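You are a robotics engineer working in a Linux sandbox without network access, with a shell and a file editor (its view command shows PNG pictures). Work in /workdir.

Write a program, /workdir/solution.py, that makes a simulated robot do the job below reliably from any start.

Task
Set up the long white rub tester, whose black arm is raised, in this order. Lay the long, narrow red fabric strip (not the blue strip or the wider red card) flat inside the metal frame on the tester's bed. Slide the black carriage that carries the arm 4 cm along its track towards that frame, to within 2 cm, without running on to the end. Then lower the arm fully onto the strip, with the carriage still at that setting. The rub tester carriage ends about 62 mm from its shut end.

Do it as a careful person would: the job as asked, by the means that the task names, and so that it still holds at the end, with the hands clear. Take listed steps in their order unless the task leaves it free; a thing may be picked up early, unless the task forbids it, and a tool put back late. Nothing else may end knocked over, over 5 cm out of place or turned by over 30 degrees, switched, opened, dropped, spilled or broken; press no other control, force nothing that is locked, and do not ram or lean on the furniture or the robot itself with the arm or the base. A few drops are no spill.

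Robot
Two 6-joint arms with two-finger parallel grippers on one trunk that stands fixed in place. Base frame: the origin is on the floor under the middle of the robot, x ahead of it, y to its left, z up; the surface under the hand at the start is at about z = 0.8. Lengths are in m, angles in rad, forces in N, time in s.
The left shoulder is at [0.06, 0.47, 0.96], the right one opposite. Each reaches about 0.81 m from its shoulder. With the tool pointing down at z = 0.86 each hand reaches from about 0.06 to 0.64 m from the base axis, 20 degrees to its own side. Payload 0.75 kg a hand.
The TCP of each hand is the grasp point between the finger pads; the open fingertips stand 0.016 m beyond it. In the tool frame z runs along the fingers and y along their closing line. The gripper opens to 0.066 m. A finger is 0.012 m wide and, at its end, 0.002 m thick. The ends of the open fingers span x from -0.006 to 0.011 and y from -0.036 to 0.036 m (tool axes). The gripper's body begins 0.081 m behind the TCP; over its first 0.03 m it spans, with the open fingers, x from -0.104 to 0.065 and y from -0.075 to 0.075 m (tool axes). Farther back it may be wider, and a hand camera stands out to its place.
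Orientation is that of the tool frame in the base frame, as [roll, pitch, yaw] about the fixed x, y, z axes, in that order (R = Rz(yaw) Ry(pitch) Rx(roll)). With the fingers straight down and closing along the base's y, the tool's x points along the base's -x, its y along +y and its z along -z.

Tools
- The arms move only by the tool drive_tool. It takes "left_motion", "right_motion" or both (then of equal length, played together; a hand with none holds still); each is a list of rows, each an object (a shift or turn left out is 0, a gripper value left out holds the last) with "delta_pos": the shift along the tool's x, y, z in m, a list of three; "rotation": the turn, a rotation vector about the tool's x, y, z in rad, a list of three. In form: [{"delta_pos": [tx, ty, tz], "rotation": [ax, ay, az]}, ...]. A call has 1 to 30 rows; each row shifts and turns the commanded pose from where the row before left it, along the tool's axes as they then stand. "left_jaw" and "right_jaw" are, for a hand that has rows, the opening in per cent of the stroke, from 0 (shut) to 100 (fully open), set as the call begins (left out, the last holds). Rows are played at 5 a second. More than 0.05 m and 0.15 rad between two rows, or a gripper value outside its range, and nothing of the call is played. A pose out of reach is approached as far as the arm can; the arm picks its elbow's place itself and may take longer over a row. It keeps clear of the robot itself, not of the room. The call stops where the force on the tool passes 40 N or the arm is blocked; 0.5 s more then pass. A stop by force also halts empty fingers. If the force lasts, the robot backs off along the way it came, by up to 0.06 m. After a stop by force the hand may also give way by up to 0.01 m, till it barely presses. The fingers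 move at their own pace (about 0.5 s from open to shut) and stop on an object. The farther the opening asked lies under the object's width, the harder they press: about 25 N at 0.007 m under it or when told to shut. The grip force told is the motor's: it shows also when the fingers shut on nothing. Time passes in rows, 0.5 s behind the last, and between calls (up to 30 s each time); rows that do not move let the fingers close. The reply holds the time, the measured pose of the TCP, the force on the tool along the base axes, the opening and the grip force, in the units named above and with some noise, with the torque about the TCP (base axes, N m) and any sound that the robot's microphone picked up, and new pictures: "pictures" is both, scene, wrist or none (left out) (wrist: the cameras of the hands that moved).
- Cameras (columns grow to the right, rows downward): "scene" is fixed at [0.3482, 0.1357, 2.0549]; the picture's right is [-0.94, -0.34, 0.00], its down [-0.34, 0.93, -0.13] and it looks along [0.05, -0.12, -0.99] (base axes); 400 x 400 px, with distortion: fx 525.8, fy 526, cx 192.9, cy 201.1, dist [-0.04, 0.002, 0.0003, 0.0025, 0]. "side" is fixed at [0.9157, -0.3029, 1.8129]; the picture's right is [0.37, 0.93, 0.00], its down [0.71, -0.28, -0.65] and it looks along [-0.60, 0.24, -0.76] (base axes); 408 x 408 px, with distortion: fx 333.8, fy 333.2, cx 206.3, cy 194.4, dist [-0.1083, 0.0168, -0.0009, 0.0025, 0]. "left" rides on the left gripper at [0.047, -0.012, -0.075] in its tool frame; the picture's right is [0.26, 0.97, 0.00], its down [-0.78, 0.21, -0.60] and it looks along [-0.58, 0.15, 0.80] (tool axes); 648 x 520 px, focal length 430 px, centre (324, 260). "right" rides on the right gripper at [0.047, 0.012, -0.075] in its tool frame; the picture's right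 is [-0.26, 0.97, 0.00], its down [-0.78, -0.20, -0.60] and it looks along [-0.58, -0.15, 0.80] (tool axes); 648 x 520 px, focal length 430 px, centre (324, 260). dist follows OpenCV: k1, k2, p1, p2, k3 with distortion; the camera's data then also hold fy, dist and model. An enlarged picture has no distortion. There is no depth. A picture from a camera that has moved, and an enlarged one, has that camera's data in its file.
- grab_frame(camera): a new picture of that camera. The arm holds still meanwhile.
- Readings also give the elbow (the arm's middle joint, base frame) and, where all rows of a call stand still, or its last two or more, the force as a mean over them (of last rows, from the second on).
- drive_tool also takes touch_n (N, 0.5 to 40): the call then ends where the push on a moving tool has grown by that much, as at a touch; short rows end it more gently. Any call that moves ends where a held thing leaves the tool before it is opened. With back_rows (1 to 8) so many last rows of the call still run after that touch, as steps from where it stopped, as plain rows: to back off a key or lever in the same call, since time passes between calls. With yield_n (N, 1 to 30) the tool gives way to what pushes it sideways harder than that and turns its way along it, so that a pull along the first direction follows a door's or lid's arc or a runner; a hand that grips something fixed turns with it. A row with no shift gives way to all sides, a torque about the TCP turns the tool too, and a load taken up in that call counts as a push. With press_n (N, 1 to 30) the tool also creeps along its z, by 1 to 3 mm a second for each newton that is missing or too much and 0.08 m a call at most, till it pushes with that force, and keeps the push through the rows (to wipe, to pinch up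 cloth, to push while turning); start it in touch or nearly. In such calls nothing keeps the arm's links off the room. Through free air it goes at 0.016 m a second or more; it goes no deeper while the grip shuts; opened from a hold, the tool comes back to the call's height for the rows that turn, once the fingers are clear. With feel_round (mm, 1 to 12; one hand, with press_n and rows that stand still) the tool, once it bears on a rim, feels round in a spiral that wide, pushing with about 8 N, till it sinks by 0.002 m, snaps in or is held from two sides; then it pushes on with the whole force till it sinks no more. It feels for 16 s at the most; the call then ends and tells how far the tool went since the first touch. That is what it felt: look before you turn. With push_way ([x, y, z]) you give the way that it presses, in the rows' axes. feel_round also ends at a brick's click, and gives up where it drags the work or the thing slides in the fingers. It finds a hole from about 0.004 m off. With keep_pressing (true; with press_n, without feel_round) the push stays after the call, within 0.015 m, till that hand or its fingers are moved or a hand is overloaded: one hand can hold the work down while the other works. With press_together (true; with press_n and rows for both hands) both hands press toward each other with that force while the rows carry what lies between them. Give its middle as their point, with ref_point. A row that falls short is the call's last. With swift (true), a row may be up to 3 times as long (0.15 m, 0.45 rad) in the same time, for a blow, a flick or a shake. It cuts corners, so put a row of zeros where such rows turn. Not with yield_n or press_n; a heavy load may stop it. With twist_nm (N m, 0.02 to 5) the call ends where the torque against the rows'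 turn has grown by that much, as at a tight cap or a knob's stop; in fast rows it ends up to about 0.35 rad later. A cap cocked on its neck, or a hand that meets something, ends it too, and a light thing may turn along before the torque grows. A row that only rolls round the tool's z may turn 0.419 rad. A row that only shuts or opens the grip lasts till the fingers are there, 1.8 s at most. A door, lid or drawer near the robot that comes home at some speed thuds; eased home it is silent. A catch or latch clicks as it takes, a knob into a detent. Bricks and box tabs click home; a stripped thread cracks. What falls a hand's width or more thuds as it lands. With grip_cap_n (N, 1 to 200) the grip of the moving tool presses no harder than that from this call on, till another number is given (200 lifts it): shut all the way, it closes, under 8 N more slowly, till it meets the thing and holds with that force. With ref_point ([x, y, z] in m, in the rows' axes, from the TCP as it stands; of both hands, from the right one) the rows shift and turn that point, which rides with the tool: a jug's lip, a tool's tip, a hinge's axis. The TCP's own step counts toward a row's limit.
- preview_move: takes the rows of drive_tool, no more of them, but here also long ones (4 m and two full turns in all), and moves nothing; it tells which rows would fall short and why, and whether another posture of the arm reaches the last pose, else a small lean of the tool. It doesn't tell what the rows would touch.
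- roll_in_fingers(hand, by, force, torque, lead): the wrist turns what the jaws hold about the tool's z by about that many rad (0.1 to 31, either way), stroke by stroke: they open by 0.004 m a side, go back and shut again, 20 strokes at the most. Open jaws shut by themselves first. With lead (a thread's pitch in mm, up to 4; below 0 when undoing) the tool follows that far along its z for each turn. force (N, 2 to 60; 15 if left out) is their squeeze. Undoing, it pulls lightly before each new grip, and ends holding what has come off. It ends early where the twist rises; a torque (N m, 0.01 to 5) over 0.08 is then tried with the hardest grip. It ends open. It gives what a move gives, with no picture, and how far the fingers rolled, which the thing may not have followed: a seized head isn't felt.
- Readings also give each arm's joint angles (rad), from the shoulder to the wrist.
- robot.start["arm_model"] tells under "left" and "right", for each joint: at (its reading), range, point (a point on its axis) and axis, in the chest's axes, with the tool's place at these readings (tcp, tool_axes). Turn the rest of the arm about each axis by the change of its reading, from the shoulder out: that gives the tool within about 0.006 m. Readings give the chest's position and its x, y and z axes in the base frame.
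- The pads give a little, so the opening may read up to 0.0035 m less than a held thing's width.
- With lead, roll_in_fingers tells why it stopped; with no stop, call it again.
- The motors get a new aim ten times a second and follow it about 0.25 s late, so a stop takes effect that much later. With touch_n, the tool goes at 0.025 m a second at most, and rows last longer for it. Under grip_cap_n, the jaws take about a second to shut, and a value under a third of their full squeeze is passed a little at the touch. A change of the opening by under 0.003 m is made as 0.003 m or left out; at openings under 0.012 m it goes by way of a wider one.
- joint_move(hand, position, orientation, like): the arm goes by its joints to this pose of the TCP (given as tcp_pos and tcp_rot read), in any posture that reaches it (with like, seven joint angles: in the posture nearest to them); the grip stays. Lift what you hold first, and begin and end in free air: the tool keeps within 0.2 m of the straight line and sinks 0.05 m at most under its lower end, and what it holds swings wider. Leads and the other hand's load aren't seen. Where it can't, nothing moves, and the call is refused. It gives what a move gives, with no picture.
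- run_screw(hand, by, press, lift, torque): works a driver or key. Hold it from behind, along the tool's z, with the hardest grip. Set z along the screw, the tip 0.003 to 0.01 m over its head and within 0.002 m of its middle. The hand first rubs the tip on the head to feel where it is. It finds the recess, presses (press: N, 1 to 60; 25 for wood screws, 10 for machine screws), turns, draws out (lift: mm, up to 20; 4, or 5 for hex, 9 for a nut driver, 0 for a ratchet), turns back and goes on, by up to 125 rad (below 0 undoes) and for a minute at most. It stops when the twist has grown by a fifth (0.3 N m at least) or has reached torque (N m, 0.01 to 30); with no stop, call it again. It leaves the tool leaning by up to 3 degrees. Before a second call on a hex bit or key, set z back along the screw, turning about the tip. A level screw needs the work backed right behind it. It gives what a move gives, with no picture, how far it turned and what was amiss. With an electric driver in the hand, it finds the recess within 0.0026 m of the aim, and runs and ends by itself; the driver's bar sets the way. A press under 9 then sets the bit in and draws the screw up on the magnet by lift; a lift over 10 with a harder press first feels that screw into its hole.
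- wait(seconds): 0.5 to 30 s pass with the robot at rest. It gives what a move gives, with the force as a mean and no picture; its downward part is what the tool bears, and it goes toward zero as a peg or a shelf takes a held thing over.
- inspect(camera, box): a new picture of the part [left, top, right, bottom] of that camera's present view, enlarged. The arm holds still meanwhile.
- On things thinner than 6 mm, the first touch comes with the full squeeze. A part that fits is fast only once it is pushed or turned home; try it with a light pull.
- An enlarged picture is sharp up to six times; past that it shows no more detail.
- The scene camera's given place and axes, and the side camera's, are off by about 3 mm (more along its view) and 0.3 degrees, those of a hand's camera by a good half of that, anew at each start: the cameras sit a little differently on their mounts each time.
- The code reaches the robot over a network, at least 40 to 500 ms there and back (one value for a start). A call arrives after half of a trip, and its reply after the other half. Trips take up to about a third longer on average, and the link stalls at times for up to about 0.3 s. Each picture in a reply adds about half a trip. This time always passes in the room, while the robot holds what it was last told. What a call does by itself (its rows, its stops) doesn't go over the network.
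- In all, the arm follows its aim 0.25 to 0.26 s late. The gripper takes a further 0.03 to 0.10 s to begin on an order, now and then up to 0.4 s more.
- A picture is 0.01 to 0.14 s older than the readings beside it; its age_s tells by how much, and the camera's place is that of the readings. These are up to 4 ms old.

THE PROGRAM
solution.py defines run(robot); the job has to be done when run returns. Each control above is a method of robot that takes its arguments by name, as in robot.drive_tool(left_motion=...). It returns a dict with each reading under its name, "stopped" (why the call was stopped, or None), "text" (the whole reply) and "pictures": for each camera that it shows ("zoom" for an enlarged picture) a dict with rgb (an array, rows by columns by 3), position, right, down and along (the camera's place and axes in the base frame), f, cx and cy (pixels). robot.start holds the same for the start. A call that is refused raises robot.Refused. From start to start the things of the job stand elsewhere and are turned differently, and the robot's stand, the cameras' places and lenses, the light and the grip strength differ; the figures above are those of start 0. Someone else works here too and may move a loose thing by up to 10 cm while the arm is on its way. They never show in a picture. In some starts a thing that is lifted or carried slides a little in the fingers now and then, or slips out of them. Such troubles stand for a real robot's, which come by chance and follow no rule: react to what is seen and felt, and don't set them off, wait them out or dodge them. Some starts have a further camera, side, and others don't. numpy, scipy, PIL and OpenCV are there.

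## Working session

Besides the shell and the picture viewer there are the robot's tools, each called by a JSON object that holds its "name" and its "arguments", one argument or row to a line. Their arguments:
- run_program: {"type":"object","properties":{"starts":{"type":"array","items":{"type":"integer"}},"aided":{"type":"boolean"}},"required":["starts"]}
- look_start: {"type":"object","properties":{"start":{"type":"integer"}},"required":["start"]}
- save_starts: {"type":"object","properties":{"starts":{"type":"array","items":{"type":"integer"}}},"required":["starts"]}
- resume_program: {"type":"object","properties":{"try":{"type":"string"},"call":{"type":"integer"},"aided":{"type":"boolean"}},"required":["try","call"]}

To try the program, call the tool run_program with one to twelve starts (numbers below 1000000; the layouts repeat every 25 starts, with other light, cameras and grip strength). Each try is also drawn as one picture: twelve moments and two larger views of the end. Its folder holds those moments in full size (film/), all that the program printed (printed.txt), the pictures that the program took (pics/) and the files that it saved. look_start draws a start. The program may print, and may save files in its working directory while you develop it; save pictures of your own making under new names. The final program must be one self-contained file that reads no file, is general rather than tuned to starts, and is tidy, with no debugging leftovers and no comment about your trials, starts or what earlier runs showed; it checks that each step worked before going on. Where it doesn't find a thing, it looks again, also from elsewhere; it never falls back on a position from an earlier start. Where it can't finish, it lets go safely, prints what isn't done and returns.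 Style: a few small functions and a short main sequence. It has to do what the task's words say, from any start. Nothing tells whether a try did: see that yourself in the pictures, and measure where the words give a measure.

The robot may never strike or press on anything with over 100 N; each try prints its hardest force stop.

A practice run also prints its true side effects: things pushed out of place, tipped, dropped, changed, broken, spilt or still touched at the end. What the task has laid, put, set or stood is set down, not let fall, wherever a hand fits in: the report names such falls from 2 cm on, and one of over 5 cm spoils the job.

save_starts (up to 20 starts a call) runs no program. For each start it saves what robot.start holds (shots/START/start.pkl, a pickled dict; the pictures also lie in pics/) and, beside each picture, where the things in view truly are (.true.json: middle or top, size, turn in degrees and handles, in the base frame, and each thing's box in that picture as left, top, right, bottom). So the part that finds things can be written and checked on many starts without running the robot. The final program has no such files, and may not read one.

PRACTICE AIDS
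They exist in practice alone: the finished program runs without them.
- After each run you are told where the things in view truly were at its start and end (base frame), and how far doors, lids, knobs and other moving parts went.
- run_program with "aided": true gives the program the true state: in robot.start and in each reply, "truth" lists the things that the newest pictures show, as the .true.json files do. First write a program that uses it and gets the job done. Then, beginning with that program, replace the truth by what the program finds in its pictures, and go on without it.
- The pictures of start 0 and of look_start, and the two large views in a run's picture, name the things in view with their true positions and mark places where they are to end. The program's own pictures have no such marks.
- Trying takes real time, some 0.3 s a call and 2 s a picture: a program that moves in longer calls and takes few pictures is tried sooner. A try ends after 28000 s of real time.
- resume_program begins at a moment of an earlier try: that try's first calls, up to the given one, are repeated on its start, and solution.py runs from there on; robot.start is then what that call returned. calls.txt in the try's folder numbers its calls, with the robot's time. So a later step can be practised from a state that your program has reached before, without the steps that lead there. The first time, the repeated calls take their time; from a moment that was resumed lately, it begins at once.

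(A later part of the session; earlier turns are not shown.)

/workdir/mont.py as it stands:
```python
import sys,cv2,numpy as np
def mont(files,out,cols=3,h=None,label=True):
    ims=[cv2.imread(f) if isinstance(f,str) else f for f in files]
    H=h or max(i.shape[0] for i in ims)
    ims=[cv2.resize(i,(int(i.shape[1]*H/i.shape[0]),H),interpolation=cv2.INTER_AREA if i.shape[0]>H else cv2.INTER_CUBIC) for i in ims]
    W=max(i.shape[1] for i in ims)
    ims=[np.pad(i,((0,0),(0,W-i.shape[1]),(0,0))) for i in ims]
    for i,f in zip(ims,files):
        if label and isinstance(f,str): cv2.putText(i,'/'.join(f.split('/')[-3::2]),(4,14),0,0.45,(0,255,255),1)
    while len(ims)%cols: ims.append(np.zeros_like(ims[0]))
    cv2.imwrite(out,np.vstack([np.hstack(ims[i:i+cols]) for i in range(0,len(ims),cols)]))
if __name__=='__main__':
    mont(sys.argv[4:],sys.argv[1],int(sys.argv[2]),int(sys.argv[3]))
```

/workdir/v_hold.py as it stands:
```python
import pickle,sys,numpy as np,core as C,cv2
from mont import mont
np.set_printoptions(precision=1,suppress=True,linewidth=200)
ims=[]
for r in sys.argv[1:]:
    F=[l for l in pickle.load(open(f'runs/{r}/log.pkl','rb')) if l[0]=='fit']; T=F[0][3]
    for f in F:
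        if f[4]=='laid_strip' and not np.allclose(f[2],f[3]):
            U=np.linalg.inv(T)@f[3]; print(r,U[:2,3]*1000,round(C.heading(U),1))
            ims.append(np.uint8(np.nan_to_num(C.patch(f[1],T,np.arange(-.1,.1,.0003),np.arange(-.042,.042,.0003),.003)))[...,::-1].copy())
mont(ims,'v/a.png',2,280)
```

{"name": "run_program", "arguments": {
  "starts": [49,50,51,52,53,54,55,56,57,58,59,60]
}}

```text
start 49: the program ran to its end; ended at 177 s after 99 calls; force stops 0; side effects: none; picture: runs/034_start49/film.png
truly, at the start (base frame, m): rub specimen middle [0.423, -0.073, 0.803], turned 85.0 degrees; rub tester bed top [0.55, -0.135, 0.862], turned -90.0 degrees; rub tester carriage middle [0.558, 0.271, 0.878], slid to 0.0216 (shut 0.0, open 0.102); rub tester arm middle [0.55, 0.132, 1.066], turned to 49.2 degrees (shut -1.0, open 50.0)
truly, at the end (base frame, m): rub specimen middle [0.55, -0.135, 0.865], turned 90.0 degrees; rub tester bed top [0.55, -0.135, 0.862], turned -90.0 degrees; rub tester carriage middle [0.558, 0.228, 0.878], slid to 0.0649 (shut 0.0, open 0.102); rub tester arm middle [0.55, 0.014, 0.904], turned to -0.1 degrees (shut -1.0, open 50.0)
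truly, parts that move: rub tester carriage slides from 0 (shut) to 102 (open) mm: 21.6 at the start, 21.6 to 65.8 on the way, 64.9 at the end; rub tester arm turns from -1 (shut) to 50 (open) degrees: 49.2 at the start, -0.1 to 49.2 on the way, -0.1 at the end; eyelet press ram slides from 0 (shut) to 42 (open) mm: -0 at the start, -0 to -0 on the way, -0 at the end; rub tester crank turns from 0 (shut) to 360 (open) degrees: 55.1 at the start, 55.1 to 107.9 on the way, 107.7 at the end; needle detector sense dial turns from 0 (shut) to 60 (open) degrees: 0 at the start, 0 to 0 on the way, 0 at the end; rub tester counter zero button slides from 0 (shut) to 3 (open) mm: -0 at the start, -0 to -0 on the way, -0 at the end; colour meter read button slides from 0 (shut) to 3 (open) mm: -0 at the start, -0 to -0 on the way, -0 at the end; colour meter power switch turns from -7 (shut) to 7 (open) degrees: -7 at the start, -7 to -7 on the way, -7 at the end
Done. The carriage stands at 65 mm.

start 50: the program ran to its end; ended at 226 s after 145 calls; force stops 0; side effects: none; picture: runs/034_start50/film.png
truly, at the start (base frame, m): rub specimen middle [0.39, -0.074, 0.803], turned 0.0 degrees; rub tester bed top [0.55, -0.135, 0.862], turned -90.0 degrees; rub tester carriage middle [0.558, 0.271, 0.878], slid to 0.0216 (shut 0.0, open 0.102); rub tester arm middle [0.55, 0.132, 1.066], turned to 49.2 degrees (shut -1.0, open 50.0); rub specimen middle [0.37, 0.238, 0.803], turned 90.0 degrees
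truly, at the end (base frame, m): rub specimen middle [0.551, -0.135, 0.865], turned 90.0 degrees; rub tester bed top [0.55, -0.135, 0.862], turned -90.0 degrees; rub tester carriage middle [0.558, 0.229, 0.878], slid to 0.0635 (shut 0.0, open 0.102); rub tester arm middle [0.55, 0.016, 0.904], turned to -0.1 degrees (shut -1.0, open 50.0); rub specimen middle [0.37, 0.238, 0.803], turned 90.0 degrees
truly, parts that move: rub tester carriage slides from 0 (shut) to 102 (open) mm: 21.6 at the start, 21.6 to 63.6 on the way, 63.5 at the end; rub tester arm turns from -1 (shut) to 50 (open) degrees: 49.2 at the start, -0.1 to 49.2 on the way, -0.1 at the end; eyelet press ram slides from 0 (shut) to 42 (open) mm: -0 at the start, -0 to -0 on the way, -0 at the end; rub tester crank turns from 0 (shut) to 360 (open) degrees: 55.1 at the start, 55.1 to 105.3 on the way, 105.3 at the end; needle detector sense dial turns from 0 (shut) to 60 (open) degrees: 0 at the start, 0 to 0 on the way, 0 at the end; rub tester counter zero button slides from 0 (shut) to 3 (open) mm: -0 at the start, -0 to -0 on the way, -0 at the end; inspection bench second door turns from 0 (shut) to 100 (open) degrees: 0 at the start, 0 to 0 on the way, 0 at the end; colour meter power switch turns from -7 (shut) to 7 (open) degrees: -7 at the start, -7 to -7 on the way, -7 at the end
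Beginning lay_strip again: stopped in row 12 (right hand): the held thing left the tool; the commanded pose is now the measured one
Beginning lay_strip again: the strip had to be drawn clear of the tester
Done. The carriage stands at 63 mm.

start 51: the program ran to its end; ended at 159 s after 101 calls; force stops 0; side effects: none; picture: runs/034_start51/film.png
truly, at the start (base frame, m): rub specimen middle [0.352, -0.139, 0.803], turned -79.0 degrees; rub tester bed top [0.55, -0.135, 0.862], turned -90.0 degrees; rub tester carriage middle [0.558, 0.271, 0.878], slid to 0.0216 (shut 0.0, open 0.102); rub tester arm middle [0.55, 0.132, 1.066], turned to 49.2 degrees (shut -1.0, open 50.0)
truly, at the end (base frame, m): rub specimen middle [0.55, -0.136, 0.865], turned -90.0 degrees; rub tester bed top [0.55, -0.135, 0.862], turned -90.0 degrees; rub tester carriage middle [0.558, 0.227, 0.878], slid to 0.0653 (shut 0.0, open 0.102); rub tester arm middle [0.55, 0.014, 0.904], turned to -0.1 degrees (shut -1.0, open 50.0)
truly, parts that move: rub tester carriage slides from 0 (shut) to 102 (open) mm: 21.6 at the start, 21.6 to 72.6 on the way, 65.3 at the end; rub tester arm turns from -1 (shut) to 50 (open) degrees: 49.2 at the start, -0.1 to 49.2 on the way, -0.1 at the end; eyelet press ram slides from 0 (shut) to 42 (open) mm: -0 at the start, -0 to -0 on the way, -0 at the end; rub tester crank turns from 0 (shut) to 360 (open) degrees: 55.1 at the start, 55.1 to 116.1 on the way, 107.5 at the end; needle detector sense dial turns from 0 (shut) to 60 (open) degrees: 0 at the start, 0 to 0 on the way, 0 at the end; rub tester counter zero button slides from 0 (shut) to 3 (open) mm: -0 at the start, -0 to -0 on the way, -0 at the end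; colour meter read button slides from 0 (shut) to 3 (open) mm: -0 at the start, -0 to -0 on the way, -0 at the end; colour meter power switch turns from -7 (shut) to 7 (open) degrees: -7 at the start, -7 to -7 on the way, -7 at the end
Done. The carriage stands at 66 mm.

start 52: the program ran to its end; ended at 160 s after 101 calls; force stops 0; side effects: none; picture: runs/034_start52/film.png
truly, at the start (base frame, m): rub specimen middle [0.377, -0.124, 0.803], turned 62.0 degrees; rub tester bed top [0.55, -0.135, 0.862], turned -90.0 degrees; rub tester carriage middle [0.558, 0.271, 0.878], slid to 0.0216 (shut 0.0, open 0.102); rub tester arm middle [0.55, 0.132, 1.066], turned to 49.2 degrees (shut -1.0, open 50.0)
truly, at the end (base frame, m): rub specimen middle [0.55, -0.135, 0.865], turned 90.0 degrees; rub tester bed top [0.55, -0.135, 0.862], turned -90.0 degrees; rub tester carriage middle [0.558, 0.231, 0.878], slid to 0.0612 (shut 0.0, open 0.102); rub tester arm middle [0.55, 0.018, 0.904], turned to -0.1 degrees (shut -1.0, open 50.0)
truly, parts that move: rub tester carriage slides from 0 (shut) to 102 (open) mm: 21.6 at the start, 21.6 to 61.4 on the way, 61.2 at the end; rub tester arm turns from -1 (shut) to 50 (open) degrees: 49.2 at the start, -0.1 to 49.3 on the way, -0.1 at the end; eyelet press ram slides from 0 (shut) to 42 (open) mm: -0 at the start, -0 to -0 on the way, -0 at the end; rub tester crank turns from 0 (shut) to 360 (open) degrees: 55.1 at the start, 55.1 to 102.6 on the way, 102.5 at the end; needle detector sense dial turns from 0 (shut) to 60 (open) degrees: 0 at the start, 0 to 0 on the way, 0 at the end; rub tester counter zero button slides from 0 (shut) to 3 (open) mm: -0 at the start, -0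 to -0 on the way, -0 at the end; needle detector power switch turns from -7 (shut) to 7 (open) degrees: -7 at the start, -7 to -7 on the way, -7 at the end; plating gauge power switch turns from -7 (shut) to 7 (open) degrees: -7 at the start, -7 to -7 on the way, -7 at the end
Done. The carriage stands at 62 mm.

start 53: the program ran to its end; ended at 320 s after 227 calls; force stops 0; side effects: none; picture: runs/034_start53/film.png
truly, at the start (base frame, m): rub specimen middle [0.378, -0.199, 0.803], turned -165.0 degrees; rub tester bed top [0.55, -0.135, 0.862], turned -90.0 degrees; rub tester carriage middle [0.558, 0.271, 0.878], slid to 0.0216 (shut 0.0, open 0.102); rub tester arm middle [0.55, 0.132, 1.066], turned to 49.2 degrees (shut -1.0, open 50.0)
truly, at the end (base frame, m): rub specimen middle [0.551, -0.133, 0.865], turned -90.0 degrees; rub tester bed top [0.55, -0.135, 0.862], turned -90.0 degrees; rub tester carriage middle [0.558, 0.226, 0.878], slid to 0.0667 (shut 0.0, open 0.102); rub tester arm middle [0.55, 0.012, 0.904], turned to -0.1 degrees (shut -1.0, open 50.0)
truly, parts that move: rub tester carriage slides from 0 (shut) to 102 (open) mm: 21.6 at the start, 21.6 to 66.8 on the way, 66.7 at the end; rub tester arm turns from -1 (shut) to 50 (open) degrees: 49.2 at the start, -0.1 to 49.2 on the way, -0.1 at the end; eyelet press ram slides from 0 (shut) to 42 (open) mm: -0 at the start, -0 to -0 on the way, -0 at the end; rub tester crank turns from 0 (shut) to 360 (open) degrees: 55.1 at the start, 55.1 to 109.1 on the way, 109.1 at the end; needle detector sense dial turns from 0 (shut) to 60 (open) degrees: 0 at the start, 0 to 0 on the way, 0 at the end; rub tester counter zero button slides from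 0 (shut) to 3 (open) mm: -0 at the start, -0 to -0 on the way, -0 at the end; colour meter read button slides from 0 (shut) to 3 (open) mm: -0 at the start, -0 to -0 on the way, -0 at the end; colour meter power switch turns from -7 (shut) to 7 (open) degrees: -7 at the start, -7 to -7 on the way, -7 at the end
Beginning lay_strip again: the strip may be resting on the frame's rim
Beginning lay_strip again: the strip is not in the fingers
Beginning lay_strip again: the strip may be resting on the frame's rim
Beginning lay_strip again: stopped in row 4 (right hand): the held thing left the tool; the commanded pose is now the measured one
Done. The carriage stands at 67 mm.

start 54: the program ran to its end; ended at 179 s after 100 calls; force stops 0; side effects: none; picture: runs/034_start54/film.png
truly, at the start (base frame, m): rub specimen middle [0.402, -0.171, 0.803], turned 65.0 degrees; rub tester bed top [0.55, -0.135, 0.862], turned -90.0 degrees; rub tester carriage middle [0.558, 0.271, 0.878], slid to 0.0216 (shut 0.0, open 0.102); rub tester arm middle [0.55, 0.132, 1.066], turned to 49.2 degrees (shut -1.0, open 50.0)
truly, at the end (base frame, m): rub specimen middle [0.549, -0.136, 0.865], turned 90.0 degrees; rub tester bed top [0.55, -0.135, 0.862], turned -90.0 degrees; rub tester carriage middle [0.558, 0.227, 0.878], slid to 0.065 (shut 0.0, open 0.102); rub tester arm middle [0.55, 0.014, 0.904], turned to -0.1 degrees (shut -1.0, open 50.0)
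truly, parts that move: rub tester carriage slides from 0 (shut) to 102 (open) mm: 21.6 at the start, 21.6 to 65.2 on the way, 65 at the end; rub tester arm turns from -1 (shut) to 50 (open) degrees: 49.2 at the start, -0.1 to 49.2 on the way, -0.1 at the end; eyelet press ram slides from 0 (shut) to 42 (open) mm: -0 at the start, -0 to -0 on the way, -0 at the end; rub tester crank turns from 0 (shut) to 360 (open) degrees: 55.1 at the start, 55.1 to 107.1 on the way, 107.1 at the end; needle detector sense dial turns from 0 (shut) to 60 (open) degrees: 0 at the start, 0 to 0 on the way, 0 at the end; rub tester counter zero button slides from 0 (shut) to 3 (open) mm: -0 at the start, -0 to -0 on the way, -0 at the end; colour meter read button slides from 0 (shut) to 3 (open) mm: -0 at the start, -0 to -0 on the way, -0 at the end; needle detector power switch turns from -7 (shut) to 7 (open) degrees: -7 at the start, -7 to -7 on the way, -7 at the end
Done. The carriage stands at 65 mm.

start 55: the program ran to its end; ended at 165 s after 111 calls; force stops 0; side effects: none; picture: runs/034_start55/film.png
truly, at the start (base frame, m): rub specimen middle [0.335, -0.147, 0.803], turned 76.0 degrees; rub tester bed top [0.55, -0.135, 0.862], turned -90.0 degrees; rub tester carriage middle [0.558, 0.271, 0.878], slid to 0.0216 (shut 0.0, open 0.102); rub tester arm middle [0.55, 0.132, 1.066], turned to 49.2 degrees (shut -1.0, open 50.0)
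truly, at the end (base frame, m): rub specimen middle [0.55, -0.135, 0.865], turned 90.0 degrees; rub tester bed top [0.55, -0.135, 0.862], turned -90.0 degrees; rub tester carriage middle [0.558, 0.227, 0.878], slid to 0.0657 (shut 0.0, open 0.102); rub tester arm middle [0.55, 0.013, 0.904], turned to -0.1 degrees (shut -1.0, open 50.0)
truly, parts that move: rub tester carriage slides from 0 (shut) to 102 (open) mm: 21.6 at the start, 21.6 to 65.9 on the way, 65.7 at the end; rub tester arm turns from -1 (shut) to 50 (open) degrees: 49.2 at the start, -0.1 to 49.2 on the way, -0.1 at the end; eyelet press ram slides from 0 (shut) to 42 (open) mm: -0 at the start, -0 to -0 on the way, -0 at the end; rub tester crank turns from 0 (shut) to 360 (open) degrees: 55.1 at the start, 55.1 to 108 on the way, 108 at the end; needle detector sense dial turns from 0 (shut) to 60 (open) degrees: 0 at the start, 0 to 0 on the way, 0 at the end; rub tester counter zero button slides from 0 (shut) to 3 (open) mm: -0 at the start, -0 to -0 on the way, -0 at the end; colour meter read button slides from 0 (shut) to 3 (open) mm: -0 at the start, -0 to -0 on the way, -0 at the end; colour meter power switch turns from -7 (shut) to 7 (open) degrees: -7 at the start, -7 to -7 on the way, -7 at the end
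Beginning lay_strip again: stopped in row 6 (right hand): the held thing left the tool; the commanded pose is now the measured one
Done. The carriage stands at 64 mm.

start 56: the program ran to its end; ended at 177 s after 101 calls; force stops 0; side effects: none; picture: runs/034_start56/film.png
truly, at the start (base frame, m): rub specimen middle [0.363, -0.157, 0.803], turned 79.0 degrees; rub tester bed top [0.55, -0.135, 0.862], turned -90.0 degrees; rub tester carriage middle [0.558, 0.271, 0.878], slid to 0.0216 (shut 0.0, open 0.102); rub tester arm middle [0.55, 0.132, 1.066], turned to 49.2 degrees (shut -1.0, open 50.0)
truly, at the end (base frame, m): rub specimen middle [0.55, -0.136, 0.865], turned 90.0 degrees; rub tester bed top [0.55, -0.135, 0.862], turned -90.0 degrees; rub tester carriage middle [0.558, 0.225, 0.878], slid to 0.0675 (shut 0.0, open 0.102); rub tester arm middle [0.55, 0.012, 0.904], turned to -0.1 degrees (shut -1.0, open 50.0)
truly, parts that move: rub tester carriage slides from 0 (shut) to 102 (open) mm: 21.6 at the start, 21.6 to 67.6 on the way, 67.5 at the end; rub tester arm turns from -1 (shut) to 50 (open) degrees: 49.2 at the start, -0.1 to 49.6 on the way, -0.1 at the end; eyelet press ram slides from 0 (shut) to 42 (open) mm: -0 at the start, -0 to -0 on the way, -0 at the end; rub tester crank turns from 0 (shut) to 360 (open) degrees: 55.1 at the start, 55.1 to 110.1 on the way, 110.1 at the end; needle detector sense dial turns from 0 (shut) to 60 (open) degrees: 0 at the start, 0 to 0 on the way, 0 at the end; rub tester counter zero button slides from 0 (shut) to 3 (open) mm: -0 at the start, -0 to -0 on the way, -0 at the end; colour meter read button slides from 0 (shut) to 3 (open) mm: -0 at the start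, -0 to -0 on the way, -0 at the end; colour meter power switch turns from -7 (shut) to 7 (open) degrees: -7 at the start, -7 to -7 on the way, -7 at the end
Done. The carriage stands at 68 mm.

start 57: the program ran to its end; ended at 166 s after 101 calls; force stops 0; side effects: none; picture: runs/034_start57/film.png
truly, at the start (base frame, m): rub specimen middle [0.414, -0.038, 0.803], turned 43.0 degrees; rub tester bed top [0.55, -0.135, 0.862], turned -90.0 degrees; rub tester carriage middle [0.558, 0.271, 0.878], slid to 0.0216 (shut 0.0, open 0.102); rub tester arm middle [0.55, 0.132, 1.066], turned to 49.2 degrees (shut -1.0, open 50.0)
truly, at the end (base frame, m): rub specimen middle [0.55, -0.136, 0.865], turned 90.0 degrees; rub tester bed top [0.55, -0.135, 0.862], turned -90.0 degrees; rub tester carriage middle [0.558, 0.231, 0.878], slid to 0.0614 (shut 0.0, open 0.102); rub tester arm middle [0.55, 0.018, 0.904], turned to -0.1 degrees (shut -1.0, open 50.0)
truly, parts that move: rub tester carriage slides from 0 (shut) to 102 (open) mm: 21.6 at the start, 21.6 to 62.4 on the way, 61.4 at the end; rub tester arm turns from -1 (shut) to 50 (open) degrees: 49.2 at the start, -0.1 to 49.2 on the way, -0.1 at the end; eyelet press ram slides from 0 (shut) to 42 (open) mm: -0 at the start, -0 to -0 on the way, -0 at the end; rub tester crank turns from 0 (shut) to 360 (open) degrees: 55.1 at the start, 55.1 to 103.7 on the way, 102.8 at the end; needle detector sense dial turns from 0 (shut) to 60 (open) degrees: 0 at the start, 0 to 0 on the way, 0 at the end; rub tester counter zero button slides from 0 (shut) to 3 (open) mm: -0 at the start, -0 to -0 on the way, -0 at the end; colour meter read button slides from 0 (shut)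 to 3 (open) mm: -0 at the start, -0 to -0 on the way, -0 at the end; colour meter power switch turns from -7 (shut) to 7 (open) degrees: -7 at the start, -7 to -7 on the way, -7 at the end
Beginning lay_strip again: the hand's camera does not find it where it was
Done. The carriage stands at 62 mm.

start 58: the program ran to its end; ended at 190 s after 117 calls; force stops 0; side effects: none; picture: runs/034_start58/film.png
truly, at the start (base frame, m): rub specimen middle [0.36, -0.059, 0.803], turned 46.0 degrees; rub tester bed top [0.55, -0.135, 0.862], turned -90.0 degrees; rub tester carriage middle [0.558, 0.271, 0.878], slid to 0.0216 (shut 0.0, open 0.102); rub tester arm middle [0.55, 0.132, 1.066], turned to 49.2 degrees (shut -1.0, open 50.0)
truly, at the end (base frame, m): rub specimen middle [0.549, -0.134, 0.865], turned 90.0 degrees; rub tester bed top [0.55, -0.135, 0.862], turned -90.0 degrees; rub tester carriage middle [0.558, 0.227, 0.878], slid to 0.0659 (shut 0.0, open 0.102); rub tester arm middle [0.55, 0.013, 0.904], turned to -0.1 degrees (shut -1.0, open 50.0)
truly, parts that move: rub tester carriage slides from 0 (shut) to 102 (open) mm: 21.6 at the start, 21.6 to 66.1 on the way, 65.9 at the end; rub tester arm turns from -1 (shut) to 50 (open) degrees: 49.2 at the start, -0.1 to 49.5 on the way, -0.1 at the end; eyelet press ram slides from 0 (shut) to 42 (open) mm: -0 at the start, -0 to -0 on the way, -0 at the end; rub tester crank turns from 0 (shut) to 360 (open) degrees: 55.1 at the start, 55.1 to 108.2 on the way, 108.2 at the end; needle detector sense dial turns from 0 (shut) to 60 (open) degrees: 0 at the start, 0 to 0 on the way, 0 at the end; rub tester counter zero button slides from 0 (shut) to 3 (open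) mm: -0 at the start, -0 to -0 on the way, -0 at the end; inspection bench second door turns from 0 (shut) to 100 (open) degrees: 0 at the start, 0 to 0 on the way, 0 at the end; colour meter read button slides from 0 (shut) to 3 (open) mm: -0 at the start, -0 to -0 on the way, -0 at the end
Beginning lay_strip again: stopped in row 4 (right hand): the held thing left the tool; the commanded pose is now the measured one
Done. The carriage stands at 65 mm.

start 59: the program ran to its end; ended at 231 s after 121 calls; force stops 0; side effects: none; picture: runs/034_start59/film.png
truly, at the start (base frame, m): rub specimen middle [0.416, -0.171, 0.803], turned -47.0 degrees; rub tester bed top [0.55, -0.135, 0.862], turned -90.0 degrees; rub tester carriage middle [0.558, 0.271, 0.878], slid to 0.0216 (shut 0.0, open 0.102); rub tester arm middle [0.55, 0.132, 1.066], turned to 49.2 degrees (shut -1.0, open 50.0)
truly, at the end (base frame, m): rub specimen middle [0.55, -0.136, 0.865], turned 90.0 degrees; rub tester bed top [0.55, -0.135, 0.862], turned -90.0 degrees; rub tester carriage middle [0.558, 0.227, 0.878], slid to 0.0653 (shut 0.0, open 0.102); rub tester arm middle [0.55, 0.014, 0.904], turned to -0.1 degrees (shut -1.0, open 50.0)
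truly, parts that move: rub tester carriage slides from 0 (shut) to 102 (open) mm: 21.6 at the start, 21.6 to 70.4 on the way, 65.3 at the end; rub tester arm turns from -1 (shut) to 50 (open) degrees: 49.2 at the start, -0.1 to 49.4 on the way, -0.1 at the end; eyelet press ram slides from 0 (shut) to 42 (open) mm: -0 at the start, -0 to -0 on the way, -0 at the end; rub tester crank turns from 0 (shut) to 360 (open) degrees: 55.1 at the start, 55.1 to 114.7 on the way, 107.5 at the end; needle detector sense dial turns from 0 (shut) to 60 (open) degrees: 0 at the start, 0 to 0 on the way, 0 at the end; rub tester counter zero button slides from 0 (shut) to 3 (open) mm: -0 at the start, -0 to -0 on the way, -0 at the end; colour meter read button slides from 0 (shut) to 3 (open) mm: -0 at the start, -0 to -0 on the way, -0 at the end; colour meter power switch turns from -7 (shut) to 7 (open) degrees: -7 at the start, -7 to -7 on the way, -7 at the end
Beginning lay_strip again: stopped in row 6 (right hand): the held thing left the tool; the commanded pose is now the measured one
Done. The carriage stands at 65 mm.

start 60: the program ran to its end; ended at 168 s after 110 calls; force stops 0; side effects: none; picture: runs/034_start60/film.png
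truly, at the start (base frame, m): rub specimen middle [0.399, -0.148, 0.803], turned 0.0 degrees; rub tester bed top [0.55, -0.135, 0.862], turned -90.0 degrees; rub tester carriage middle [0.558, 0.271, 0.878], slid to 0.0216 (shut 0.0, open 0.102); rub tester arm middle [0.55, 0.132, 1.066], turned to 49.2 degrees (shut -1.0, open 50.0)
truly, at the end (base frame, m): rub specimen middle [0.55, -0.135, 0.865], turned 90.0 degrees; rub tester bed top [0.55, -0.135, 0.862], turned -90.0 degrees; rub tester carriage middle [0.558, 0.228, 0.878], slid to 0.0648 (shut 0.0, open 0.102); rub tester arm middle [0.55, 0.014, 0.904], turned to -0.1 degrees (shut -1.0, open 50.0)
truly, parts that move: rub tester carriage slides from 0 (shut) to 102 (open) mm: 21.6 at the start, 21.6 to 69.1 on the way, 64.8 at the end; rub tester arm turns from -1 (shut) to 50 (open) degrees: 49.2 at the start, -0.1 to 49.7 on the way, -0.1 at the end; eyelet press ram slides from 0 (shut) to 42 (open) mm: -0 at the start, -0 to -0 on the way, -0 at the end; rub tester crank turns from 0 (shut) to 360 (open) degrees: 55.1 at the start, 55.1 to 111.9 on the way, 106.8 at the end; needle detector sense dial turns from 0 (shut) to 60 (open) degrees: 0 at the start, 0 to 0 on the way, 0 at the end; rub tester counter zero button slides from 0 (shut) to 3 (open) mm: -0 at the start, -0 to -0 on the way, -0 at the end; colour meter read button slides from 0 (shut) to 3 (open) mm: -0 at the start, -0 to -0 on the way, -0 at the end; colour meter power switch turns from -7 (shut) to 7 (open) degrees: -7 at the start, -7 to -7 on the way, -7 at the end
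Beginning lay_strip again: the hand's camera does not find it where it was
Done. The carriage stands at 65 mm.
```

```bash
cd /workdir && python3 v_hold.py 034_start53 033_start48 033_start46; grep -v "^[0-9]* l " runs/034_start53/notes.txt | grep -v "close_in\|park\|let_go\|fit pick_up\|FAILED 14" | cut -c1-170 | sed -n 8,130p
```

```text
034_start53 [1.3 3.1] 179.9
034_start53 [-1.8 -1.8] -179.9
034_start53 [ 1.7 -0.8] -180.0
034_start53 [ 2.7 -0.9] -180.0
033_start48 [0.  2.7] -179.9
033_start48 [ 0.  -3.1] 179.8
033_start48 [-0.9 -1.2] 179.8
033_start48 [-0.6 -1.2] 179.9
033_start46 [-0.1 -1.5] -0.1
033_start46 [-1.6 -1.9] 0.1
033_start46 [ 0.4 -1. ] -0.4
033_start46 [ 0.9 -1. ] -0.4
12 r rise 408 t 15.1 [ 552. -142. 1002.] miss [ 0.9 -0.7 -8.9] [-0.9  0.9  0.1] F [-23. -12.  -9.] w 66.0 
   fit find_strip OK 24 at [ 403.2 -195.7  800. ] 15.4 moved [-1.1 -0.1  0. ] [0.  0.  0.1]
16 r pick_up 513 t 22.1 [ 295. -225.  999.] miss [ 2.4 -1.9  3.5] [-0.1 -0.5 -0. ] F [2. 1. 8.] w 66.0 
23 r pick_up 517 t 29.3 [ 365. -193.  830.] miss [2.5 0.7 1.4] [ 0.2 -0.4 -0. ] F [-6. -6.  5.] w 66.0 
24 r pick_up 518 t 30.7 [ 366. -193.  820.] miss [2.4 1.6 1.2] [ 0.  -0.3 -0.3] F [-3. -4.  4.] w 66.0 
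25 r pick_up 520 t 32.1 [ 365. -190.  820.] miss [ 3.3 -1.7  1. ] [-0.2 -0.6 -0.1] F [-2. -2.  5.] w 49.1 
26 r rise 408 t 33.5 [ 365. -190.  845.] miss [ -2.7  -8.4 -15.1] [-2.1  1.1 -0.1] F [  1.  -1. -12.] w 49.1 
27 r rise 408 t 35.0 [ 365. -190.  861.] miss [ -2.7  -7.9 -16.2] [-2.3  1.2 -0.1] F [  0.  -2. -11.] w 49.1 
   fit held_strip OK 17 at [ 362.8 -196.9  827.3] -162.6 moved [-0.7  1.3 -0.4] [-0.1 -1.4 -0.1]
29 r rise 408 t 37.4 [ 365. -190.  938.] miss [ -1.1  -4.8 -16.7] [-2.3  1.2 -0.2] F [  0.  -1. -12.] w 49.1 
30 r lay_down 533 t 40.8 [ 548. -137.  943.] miss [-1.7 -2.7 -6.3] [-0.8  0.4  0.1] F [-27. -12.  -6.] w 49.1 
31 r lay_down 535 t 42.2 [ 549. -137.  918.] miss [3.7 1.2 3.4] [-0.3 -0.1  0.1] F [-8. -4.  2.] w 49.1 
   fit held_strip OK 17 at [ 552.1 -136.4  904. ] -90.1 moved [-0.1 -1.1  0.3] [-0.2 -0.  -0. ]
33 r lay_down 535 t 43.8 [ 549. -136.  903.] miss [ 1.1 -0.3  0.6] [-0.4 -0.3 -0. ] F [8. 4. 6.] w 49.1 
   fit held_strip OK 17 at [ 550.7 -137.6  886. ] -90.2 moved [ 0.4 -0.7  0.1] [0.  0.2 0.1]
35 r lay_down 535 t 45.3 [ 549. -135.  894.] miss [ 0.8 -0.1  2.7] [ 0.1 -0.1 -0.1] F [6. 3. 6.] w 49.1 
   fit held_strip OK 17 at [ 550.  -136.2  878.7] -90.3 moved [-0.2  0.3 -0.3] [ 0.1  0.1 -0. ]
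37 r lay_down 535 t 46.7 [ 550. -136.  889.] miss [-0.   0.2  0. ] [-0.2 -0.2 -0.1] F [7. 1. 6.] w 49.1 
   fit held_strip OK 17 at [ 549.8 -136.7  871.4] -90.3 moved [ 0.1 -0.3  0.1] [-0.  0.  0.]
39 r lay_down 537 t 48.1 [ 550. -135.  881.] miss [0.1 0.1 1.5] [-0.3 -0.3 -0.2] F [6. 2. 6.] w 49.1 
40 r lay_down 538 t 50.0 [ 546. -134.  880.] miss [ 3.5 -1.3  2.1] [-0.7 -0.3 -0.2] F [-8. -4. -1.] w 51.3 
41 r lay_down 541 t 53.0 [ 546. -134.  925.] miss [ -0.6  -3.4 -24.7] [-1.6  1.9  0.1] F [-8. -5. -8.] w 55.1 
42 r lay_down 542 t 54.4 [ 546. -134.  925.] miss [ -0.3  -3.2 -23.8] [-1.5  1.9  0.1] F [-7. -4. -7.] w 66.0 
43 r rise 408 t 56.6 [ 546. -134. 1006.] miss [  1.5  -0.1 -17. ] [-1.   1.4 -0.1] F [-14.  -8.  -8.] w 66.0 
   fit laid_strip FAILED 13 at [ 556.1 -137.4  862. ] 90.1 moved [0. 0. 0.] [0. 0. 0.]
   fit laid_strip OK 24 at [ 553.  -136.1  862. ] -90.0 moved [-3.1  1.3  0. ] [ 0.   0.  -0.1]
   fit find_strip OK 24 at [ 553.  -116.1  862. ] 90.0 moved [-1.  -1.1  0. ] [ 0.  0. -0.]
50 r pick_up 513 t 67.7 [ 553. -228.  999.] miss [ 1.4 -1.9 -4. ] [-0.7  0.  -0.5] F [-25.  -8.  -8.] w 66.0 
57 r pick_up 516 t 74.3 [ 545. -142.  898.] miss [ 1.7 -2.  -0.7] [-0.7 -0.4  0.1] F [-3. -1.  3.] w 61.0 
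58 r pick_up 517 t 75.5 [ 546. -140.  890.] miss [-0.1 -0.4  1.6] [-0.3  0.  -0.2] F [-3. -2.  5.] w 61.0 
59 r pick_up 518 t 76.9 [ 546. -140.  880.] miss [1.7 1.2 3.9] [ 0.2 -0.5 -0.2] F [ 4.  0. 10.] w 61.0 
60 r pick_up 520 t 78.3 [ 545. -137.  880.] miss [ 3.4 -0.4  4.6] [-0.1 -0.7 -0.1] F [3. 0. 8.] w 49.0 
61 r rise 408 t 79.7 [ 545. -137.  905.] miss [  1.9  -4.3 -17.4] [-1.4  0.4 -0.3] F [-9. -5. -9.] w 49.1 
62 r rise 408 t 81.1 [ 545. -137.  927.] miss [  1.7  -4.1 -24.9] [-1.5  1.6 -0.9] F [-7. -2. -9.] w 49.1 
   fit held_strip OK 19 at [ 546.  -139.3  881. ] -91.1 moved [ 1.5 -0.8 -0.8] [-9.8 -0.8 -0.3]
64 r rise 408 t 82.7 [ 545. -137.  947.] miss [  2.   -3.8 -31. ] [-1.9  2.4 -1.1] F [ -0.  -2. -11.] w 49.1 
65 r lay_down 533 t 84.1 [ 550. -143.  945.] miss [ -0.6   0.6 -25.8] [-1.8  2.   0.2] F [28. 12. -2.] w 49.1 
66 r lay_down 535 t 85.5 [ 551. -143.  920.] miss [ -0.9  -0.8 -16.4] [-0.5  0.2 -0. ] F [25. 11. -4.] w 49.1 
   fit held_strip FAILED 1 at [ 549.6 -138.3  884. ] -90.1 moved [0. 0. 0.] [0. 0. 0.]
68 r touch_down 418 t 87.0 [ 551. -144.  923.] miss [ -1.3   0.2 -18.7] [-1.5  1.4  0.4] F [13.  6. -2.] w 49.1 
69 r touch_down 418 t 88.2 [ 551. -144.  918.] miss [ -0.9   0.2 -14.9] [-1.4  1.   0.4] F [16.  7.  1.] w 49.1 
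70 r touch_down 418 t 89.4 [ 551. -144.  913.] miss [ -0.5   0.2 -11.4] [-1.2  0.8  0.4] F [16.  6.  1.] w 49.1 
71 r touch_down 418 t 90.6 [ 551. -144.  908.] miss [ 0.9  0.7 -6.5] [-1.   0.3  0.2] F [6. 2. 2.] w 49.1 
72 r touch_down 418 t 91.8 [ 551. -144.  903.] miss [ 0.9  0.9 -3.7] [-0.8 -0.1  0.3] F [8. 4. 5.] w 49.1 
73 r touch_down 418 t 93.0 [ 551. -144.  898.] miss [ 0.7  0.4 -1.5] [-0.7 -0.2  0.3] F [8. 3. 4.] w 49.1 
74 r touch_down 418 t 94.2 [ 551. -144.  893.] miss [ 0.6  0.4 -0.6] [-0.6 -0.5  0.2] F [6. 2. 5.] w 49.1 
75 r touch_down 418 t 95.4 [ 551. -144.  888.] miss [1.  0.6 0.5] [-0.6 -0.5  0.4] F [4. 1. 6.] w 49.1 
76 r touch_down 418 t 96.6 [ 551. -144.  883.] miss [0.4 1.3 2. ] [-0.4 -0.3  0.3] F [4. 1. 6.] w 49.1 
77 r touch_down 418 t 97.8 [ 551. -144.  878.] miss [1.2 1.5 5. ] [-0.1 -0.2  0.1] F [ 8.  0. 11.] w 49.1 
78 r touch_down 418 t 99.0 [ 551. -144.  873.] miss [1.3 1.7 9.8] [ 0.3 -0.2  0.1] F [ 4. -2. 15.] w 49.1 
79 r touch_down 418 t 100.2 [ 551. -144.  868.] miss [ 1.3  1.9 14.6] [ 0.7 -0.2  0. ] F [ 6. -1. 17.] w 49.1 
81 r rise 408 t 104.0 [ 551. -144.  969.] miss [ -1.7  -2.2 -27.5] [-1.5  2.2  0. ] F [ -4.  -1. -10.] w 66.0 
82 r rise 408 t 105.6 [ 551. -144. 1009.] miss [ -1.6  -1.7 -28.6] [-1.5  2.2  0.1] F [ 0.  1. -8.] w 66.0 
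   fit find_strip OK 24 at [ 558.8 -114.7  862. ] 90.0 moved [-1.2  0.3  0. ] [ 0.  0. -0.]
86 r pick_up 513 t 114.3 [ 559. -227.  999.] miss [-0.8 -4.  -6. ] [-0.8  0.2 -0.5] F [-26.  -9.  -7.] w 66.0 
93 r pick_up 516 t 120.9 [ 551. -138.  899.] miss [-1.  -4.4 -4. ] [-1.   0.   0.1] F [-18.  -8.   1.] w 61.0 
94 r pick_up 517 t 122.1 [ 552. -139.  890.] miss [1.5 0.6 2.8] [ 0.1 -0.4 -0.2] F [-6. -4.  2.] w 61.0 
95 r pick_up 518 t 123.5 [ 552. -139.  880.] miss [2.1 1.4 4. ] [ 0.1 -0.5  0.1] F [10.  4. 10.] w 61.0 
96 r pick_up 520 t 124.9 [ 551. -135.  882.] miss [ 1.2 -2.   2.2] [-0.3 -0.4  0. ] F [2. 1. 9.] w 49.1 
97 r rise 408 t 126.3 [ 551. -135.  907.] miss [ -2.1  -3.  -16.7] [-1.2  1.2 -0. ] F [-16.  -9.  -5.] w 49.0 
98 r rise 408 t 127.7 [ 551. -135.  925.] miss [ -3.9  -3.3 -27.2] [-1.8  2.  -0.1] F [-7. -4. -8.] w 49.0 
99 r rise 408 t 128.9 [ 551. -135.  936.] miss [ -2.6  -2.6 -27.7] [-1.8  2.1  0. ] F [ -7.  -4. -10.] w 49.0 
   fit held_strip OK 17 at [ 548.  -134.9  889. ] -90.1 moved [1.7 0.1 0.6] [-0.  -0.4 -0.1]
101 r rise 408 t 130.4 [ 551. -135.  950.] miss [ -2.1  -1.8 -31. ] [-1.8  2.2  0.1] F [-2. -1. -9.] w 49.0 
102 r lay_down 533 t 131.6 [ 549. -140.  945.] miss [ -0.7  -0.9 -27.5] [-2.  2.  0.] F [30. 14.  0.] w 49.0 
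103 r lay_down 535 t 133.0 [ 550. -140.  920.] miss [ -1.    0.8 -19. ] [-0.5  0.6  0.3] F [25. 13. -2.] w 49.0 
   fit held_strip OK 17 at [ 549.8 -136.7  881.1] -89.8 moved [ 0.4 -0.1 -0.3] [-0.2  0.   0. ]
105 r lay_down 535 t 134.7 [ 551. -140.  905.] miss [  0.4   0.5 -12. ] [-0.3 -0.2  0.2] F [20. 11. -1.] w 49.0 
   fit held_strip OK 17 at [ 551.5 -137.3  873.4] -90.0 moved [-0.1 -0.3  0. ] [ 0.  -0.  -0.1]
107 r lay_down 535 t 136.2 [ 551. -140.  896.] miss [-0.3 -0.7 -6. ] [-0.1 -0.1 -0.1] F [11.  5. -0.] w 49.0 
   fit held_strip OK 17 at [ 551.  -138.1  870.4] -90.2 moved [-0.3  0.1 -0. ] [ 0.1 -0.   0.1]
109 r lay_down 535 t 137.6 [ 552. -140.  891.] miss [-0.1 -0.8  0.6] [-0.2 -0.4  0.1] F [-15.  -8.  -2.] w 49.0 
   fit held_strip OK 17 at [ 552.1 -138.3  871.8] -90.0 moved [ 0.3  0.  -0.2] [-0.1  0.   0. ]
111 r lay_down 537 t 139.1 [ 552. -140.  883.] miss [-0.4 -0.9  3.4] [-0.5  0.   0.2] F [-15.  -8.  -0.] w 49.0 
112 r lay_down 538 t 140.5 [ 553. -139.  891.] miss [-1.2 -1.5 -3.7] [-1.  -0.1  0.2] F [-8. -5.  2.] w 55.0 
113 r lay_down 540 t 141.9 [ 553. -139.  891.] miss [-1.5 -1.3 -4.2] [-1.1  0.   0.3] F [-22. -10.  -1.] w 66.0 
114 r lay_down 541 t 144.9 [ 553. -139.  936.] miss [ -2.9  -1.6 -24.5] [-1.8  1.9  0.3] F [-8. -4. -8.] w 66.0 
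115 r lay_down 542 t 146.1 [ 553. -139.  936.] miss [ -2.8  -1.6 -24. ] [-1.8  1.8  0.3] F [-5. -2. -6.] w 66.0 
116 r rise 408 t 148.1 [ 553. -139. 1006.] miss [ -0.4  -0.2 -22.8] [-1.6  1.6  0.2] F [-12.  -6.  -9.] w 66.0 
   fit laid_strip OK 24 at [ 557.9 -139.2  862. ] -89.9 moved [ 1.8 -1.8  0. ] [0.  0.  0.1]
   fit find_strip OK 24 at [ 557.9 -119.1  862. ] 90.1 moved [-1.1 -0.1  0. ] [0.  0.  0.1]
123 r pick_up 513 t 159.2 [ 558. -231.  999.] miss [-1.5 -2.4 -1.4] [-0.8  0.1 -0.2] F [-19.  -6.  -5.] w 66.0 
130 r pick_up 516 t 165.7 [ 552. -143.  897.] miss [-2.1 -1.2 -4.3] [-0.8  0.1 -0.1] F [-11.  -7.   2.] w 61.0 
131 r pick_up 517 t 166.9 [ 551. -143.  891.] miss [-0.   1.2  0.9] [-0.2  0.   0.3] F [-14.  -8.   1.] w 61.0 
132 r pick_up 518 t 168.3 [ 551. -143.  881.] miss [2.3 1.8 4.5] [ 0.1 -0.6  0.1] F [6. 4. 6.] w 61.0 
133 r pick_up 520 t 169.7 [ 553. -143.  884.] miss [-1.   2.8  0.4] [-0.4 -0.3  0.3] F [-8. -3.  5.] w 48.1 
134 r rise 408 t 171.1 [ 553. -143.  909.] miss [ -3.1   0.7 -17.6] [-1.4  1.1  0.2] F [-15.  -5.  -6.] w 48.1 
135 r rise 408 t 172.6 [ 553. -143.  927.] miss [ -2.9  -0.5 -26.2] [-1.8  1.7  0.3] F [-2. -1. -1.] w 0.0 stopped in row 4 (right hand): the held thing left the tool; th
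137 r rise 408 t 176.7 [ 550. -144.  982.] miss [ -2.2  -0.4 -18.6] [-0.8  1.8  0.1] F [ -4.  -1. -10.] w 65.9 
138 r rise 408 t 178.1 [ 550. -144. 1001.] miss [ -1.4   0.1 -10. ] [-0.4  1.   0. ] F [-14.  -7.  -8.] w 65.9 
   fit find_strip OK 24 at [ 550.8 -118.5  862. ] 94.5 moved [-1.2 -0.7  0. ] [ 0.   0.  -0.3]
142 r pick_up 513 t 186.7 [ 559. -230.  999.] miss [-2.  -2.2  5.7] [ 0.2 -0.4 -0.4] F [-28.  -8.  -8.] w 65.9 
149 r pick_up 516 t 193.2 [ 552. -142.  896.] miss [-0.4 -1.4  6.3] [ 0.  -0.4  0. ] F [-13.  -6.   2.] w 60.8 
150 r pick_up 517 t 194.6 [ 548. -141.  892.] miss [2.9 0.6 0.1] [ 0.3 -0.5 -0.3] F [8. 3. 5.] w 60.8 
151 r pick_up 518 t 196.0 [ 547. -141.  882.] miss [0.9 1.6 4. ] [ 0.1 -0.5  0. ] F [7. 3. 5.] w 60.8 
152 r pick_up 520 t 197.4 [ 545. -140.  875.] miss [ 3.3  0.8 10. ] [ 0.5 -1.1 -0.3] F [-5. -3.  3.] w 49.0 
153 r rise 408 t 198.8 [ 545. -140.  900.] miss [-2.1 -1.  -8.6] [-0.5  0.8  0.1] F [-15.  -7.  -7.] w 49.0 
154 r rise 408 t 200.2 [ 545. -140.  919.] miss [ -3.3  -1.3 -18. ] [-0.8  1.6 -0. ] F [-6. -4. -9.] w 49.0 
   fit held_strip OK 17 at [ 539.6 -138.5  881.4] -85.5 moved [0.6 0.7 0.3] [-0.4  0.2  0. ]
156 r rise 408 t 201.8 [ 545. -140.  940.] miss [ -1.8  -0.2 -18.5] [-0.8  1.6  0.1] F [-8. -3. -9.] w 49.0 
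157 r lay_down 533 t 203.3 [ 548. -139.  945.] miss [ -0.7  -0.3 -16. ] [-0.6  1.7  0.1] F [28. 14.  0.] w 49.0 
158 r lay_down 535 t 204.7 [ 549. -139.  920.] miss [-0.2 -0.8 -7.8] [-0.4  0.2  0. ] F [26. 13. -1.] w 49.0 
   fit held_strip OK 17 at [ 549.  -137.6  892.6] -90.1 moved [-0.1 -0.5  0.2] [0.1 0.1 0. ]
160 r lay_down 535 t 206.3 [ 549. -139.  905.] miss [ 0.9 -0.1  3.1] [ 0.1 -0.7 -0.1] F [19.  8.  2.] w 49.0 
   fit held_strip OK 17 at [ 551.3 -136.2  888.1] -90.2 moved [ 0.2 -0.  -0.4] [0.  0.  0.1]
162 r lay_down 535 t 208.0 [ 550. -139.  896.] miss [-0.3  0.3  7.1] [ 0.3 -0.6 -0.1] F [12.  5.  3.] w 49.0 
   fit held_strip OK 17 at [ 549.8 -135.5  883.5] -90.3 moved [-0.4  0.2  0.1] [-0.1 -0.  -0.1]
164 r lay_down 535 t 209.7 [ 550. -139.  891.] miss [-0.3  1.1  7. ] [ 0.1 -0.6 -0.1] F [-1. -0.  4.] w 49.0 
   fit held_strip OK 17 at [ 550.9 -135.2  878.7] -90.3 moved [ 0.5 -0.1  0.3] [0.1 0.  0. ]
166 r lay_down 537 t 211.3 [ 550. -139.  883.] miss [0.2 1.1 1. ] [ 0.4 -0.2  0.2] F [8. 4. 8.] w 49.0 
167 r lay_down 538 t 213.6 [ 551. -139.  874.] miss [ 0.4  1.3 10.4] [ 0.5 -1.  -0.1] F [3. 1. 0.] w 55.0 
168 r lay_down 540 t 214.8 [ 551. -139.  874.] miss [ 5.3 -3.3 10.8] [ 0.5 -1.5 -0.7] F [ 2. -1. -2.] w 65.3 
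169 r lay_down 541 t 217.8 [ 551. -139.  919.] miss [ -1.9  -2.  -15. ] [-0.6  1.5 -0.3] F [-7. -4. -8.] w 66.0 
170 r lay_down 542 t 219.0 [ 551. -139.  919.] miss [ -1.8  -1.6 -14.1] [-0.5  1.5 -0.2] F [-6. -3. -7.] w 66.0 
171 r rise 408 t 221.2 [ 551. -139.  996.] miss [ -0.   -0.3 -14.5] [-0.5  1.4 -0.2] F [-10.  -5.  -9.] w 66.0 
   fit laid_strip OK 24 at [ 556.9 -135.7  862. ] -89.9 moved [0.8 1.7 0. ] [0. 0. 0.]
   carriage 21.2 []
   carriage 52.7 []
   carriage 58.7 []
   carriage 58.7 []
   carriage 56.7 []
   carriage 65.6 []
   carriage 66.5 []
```

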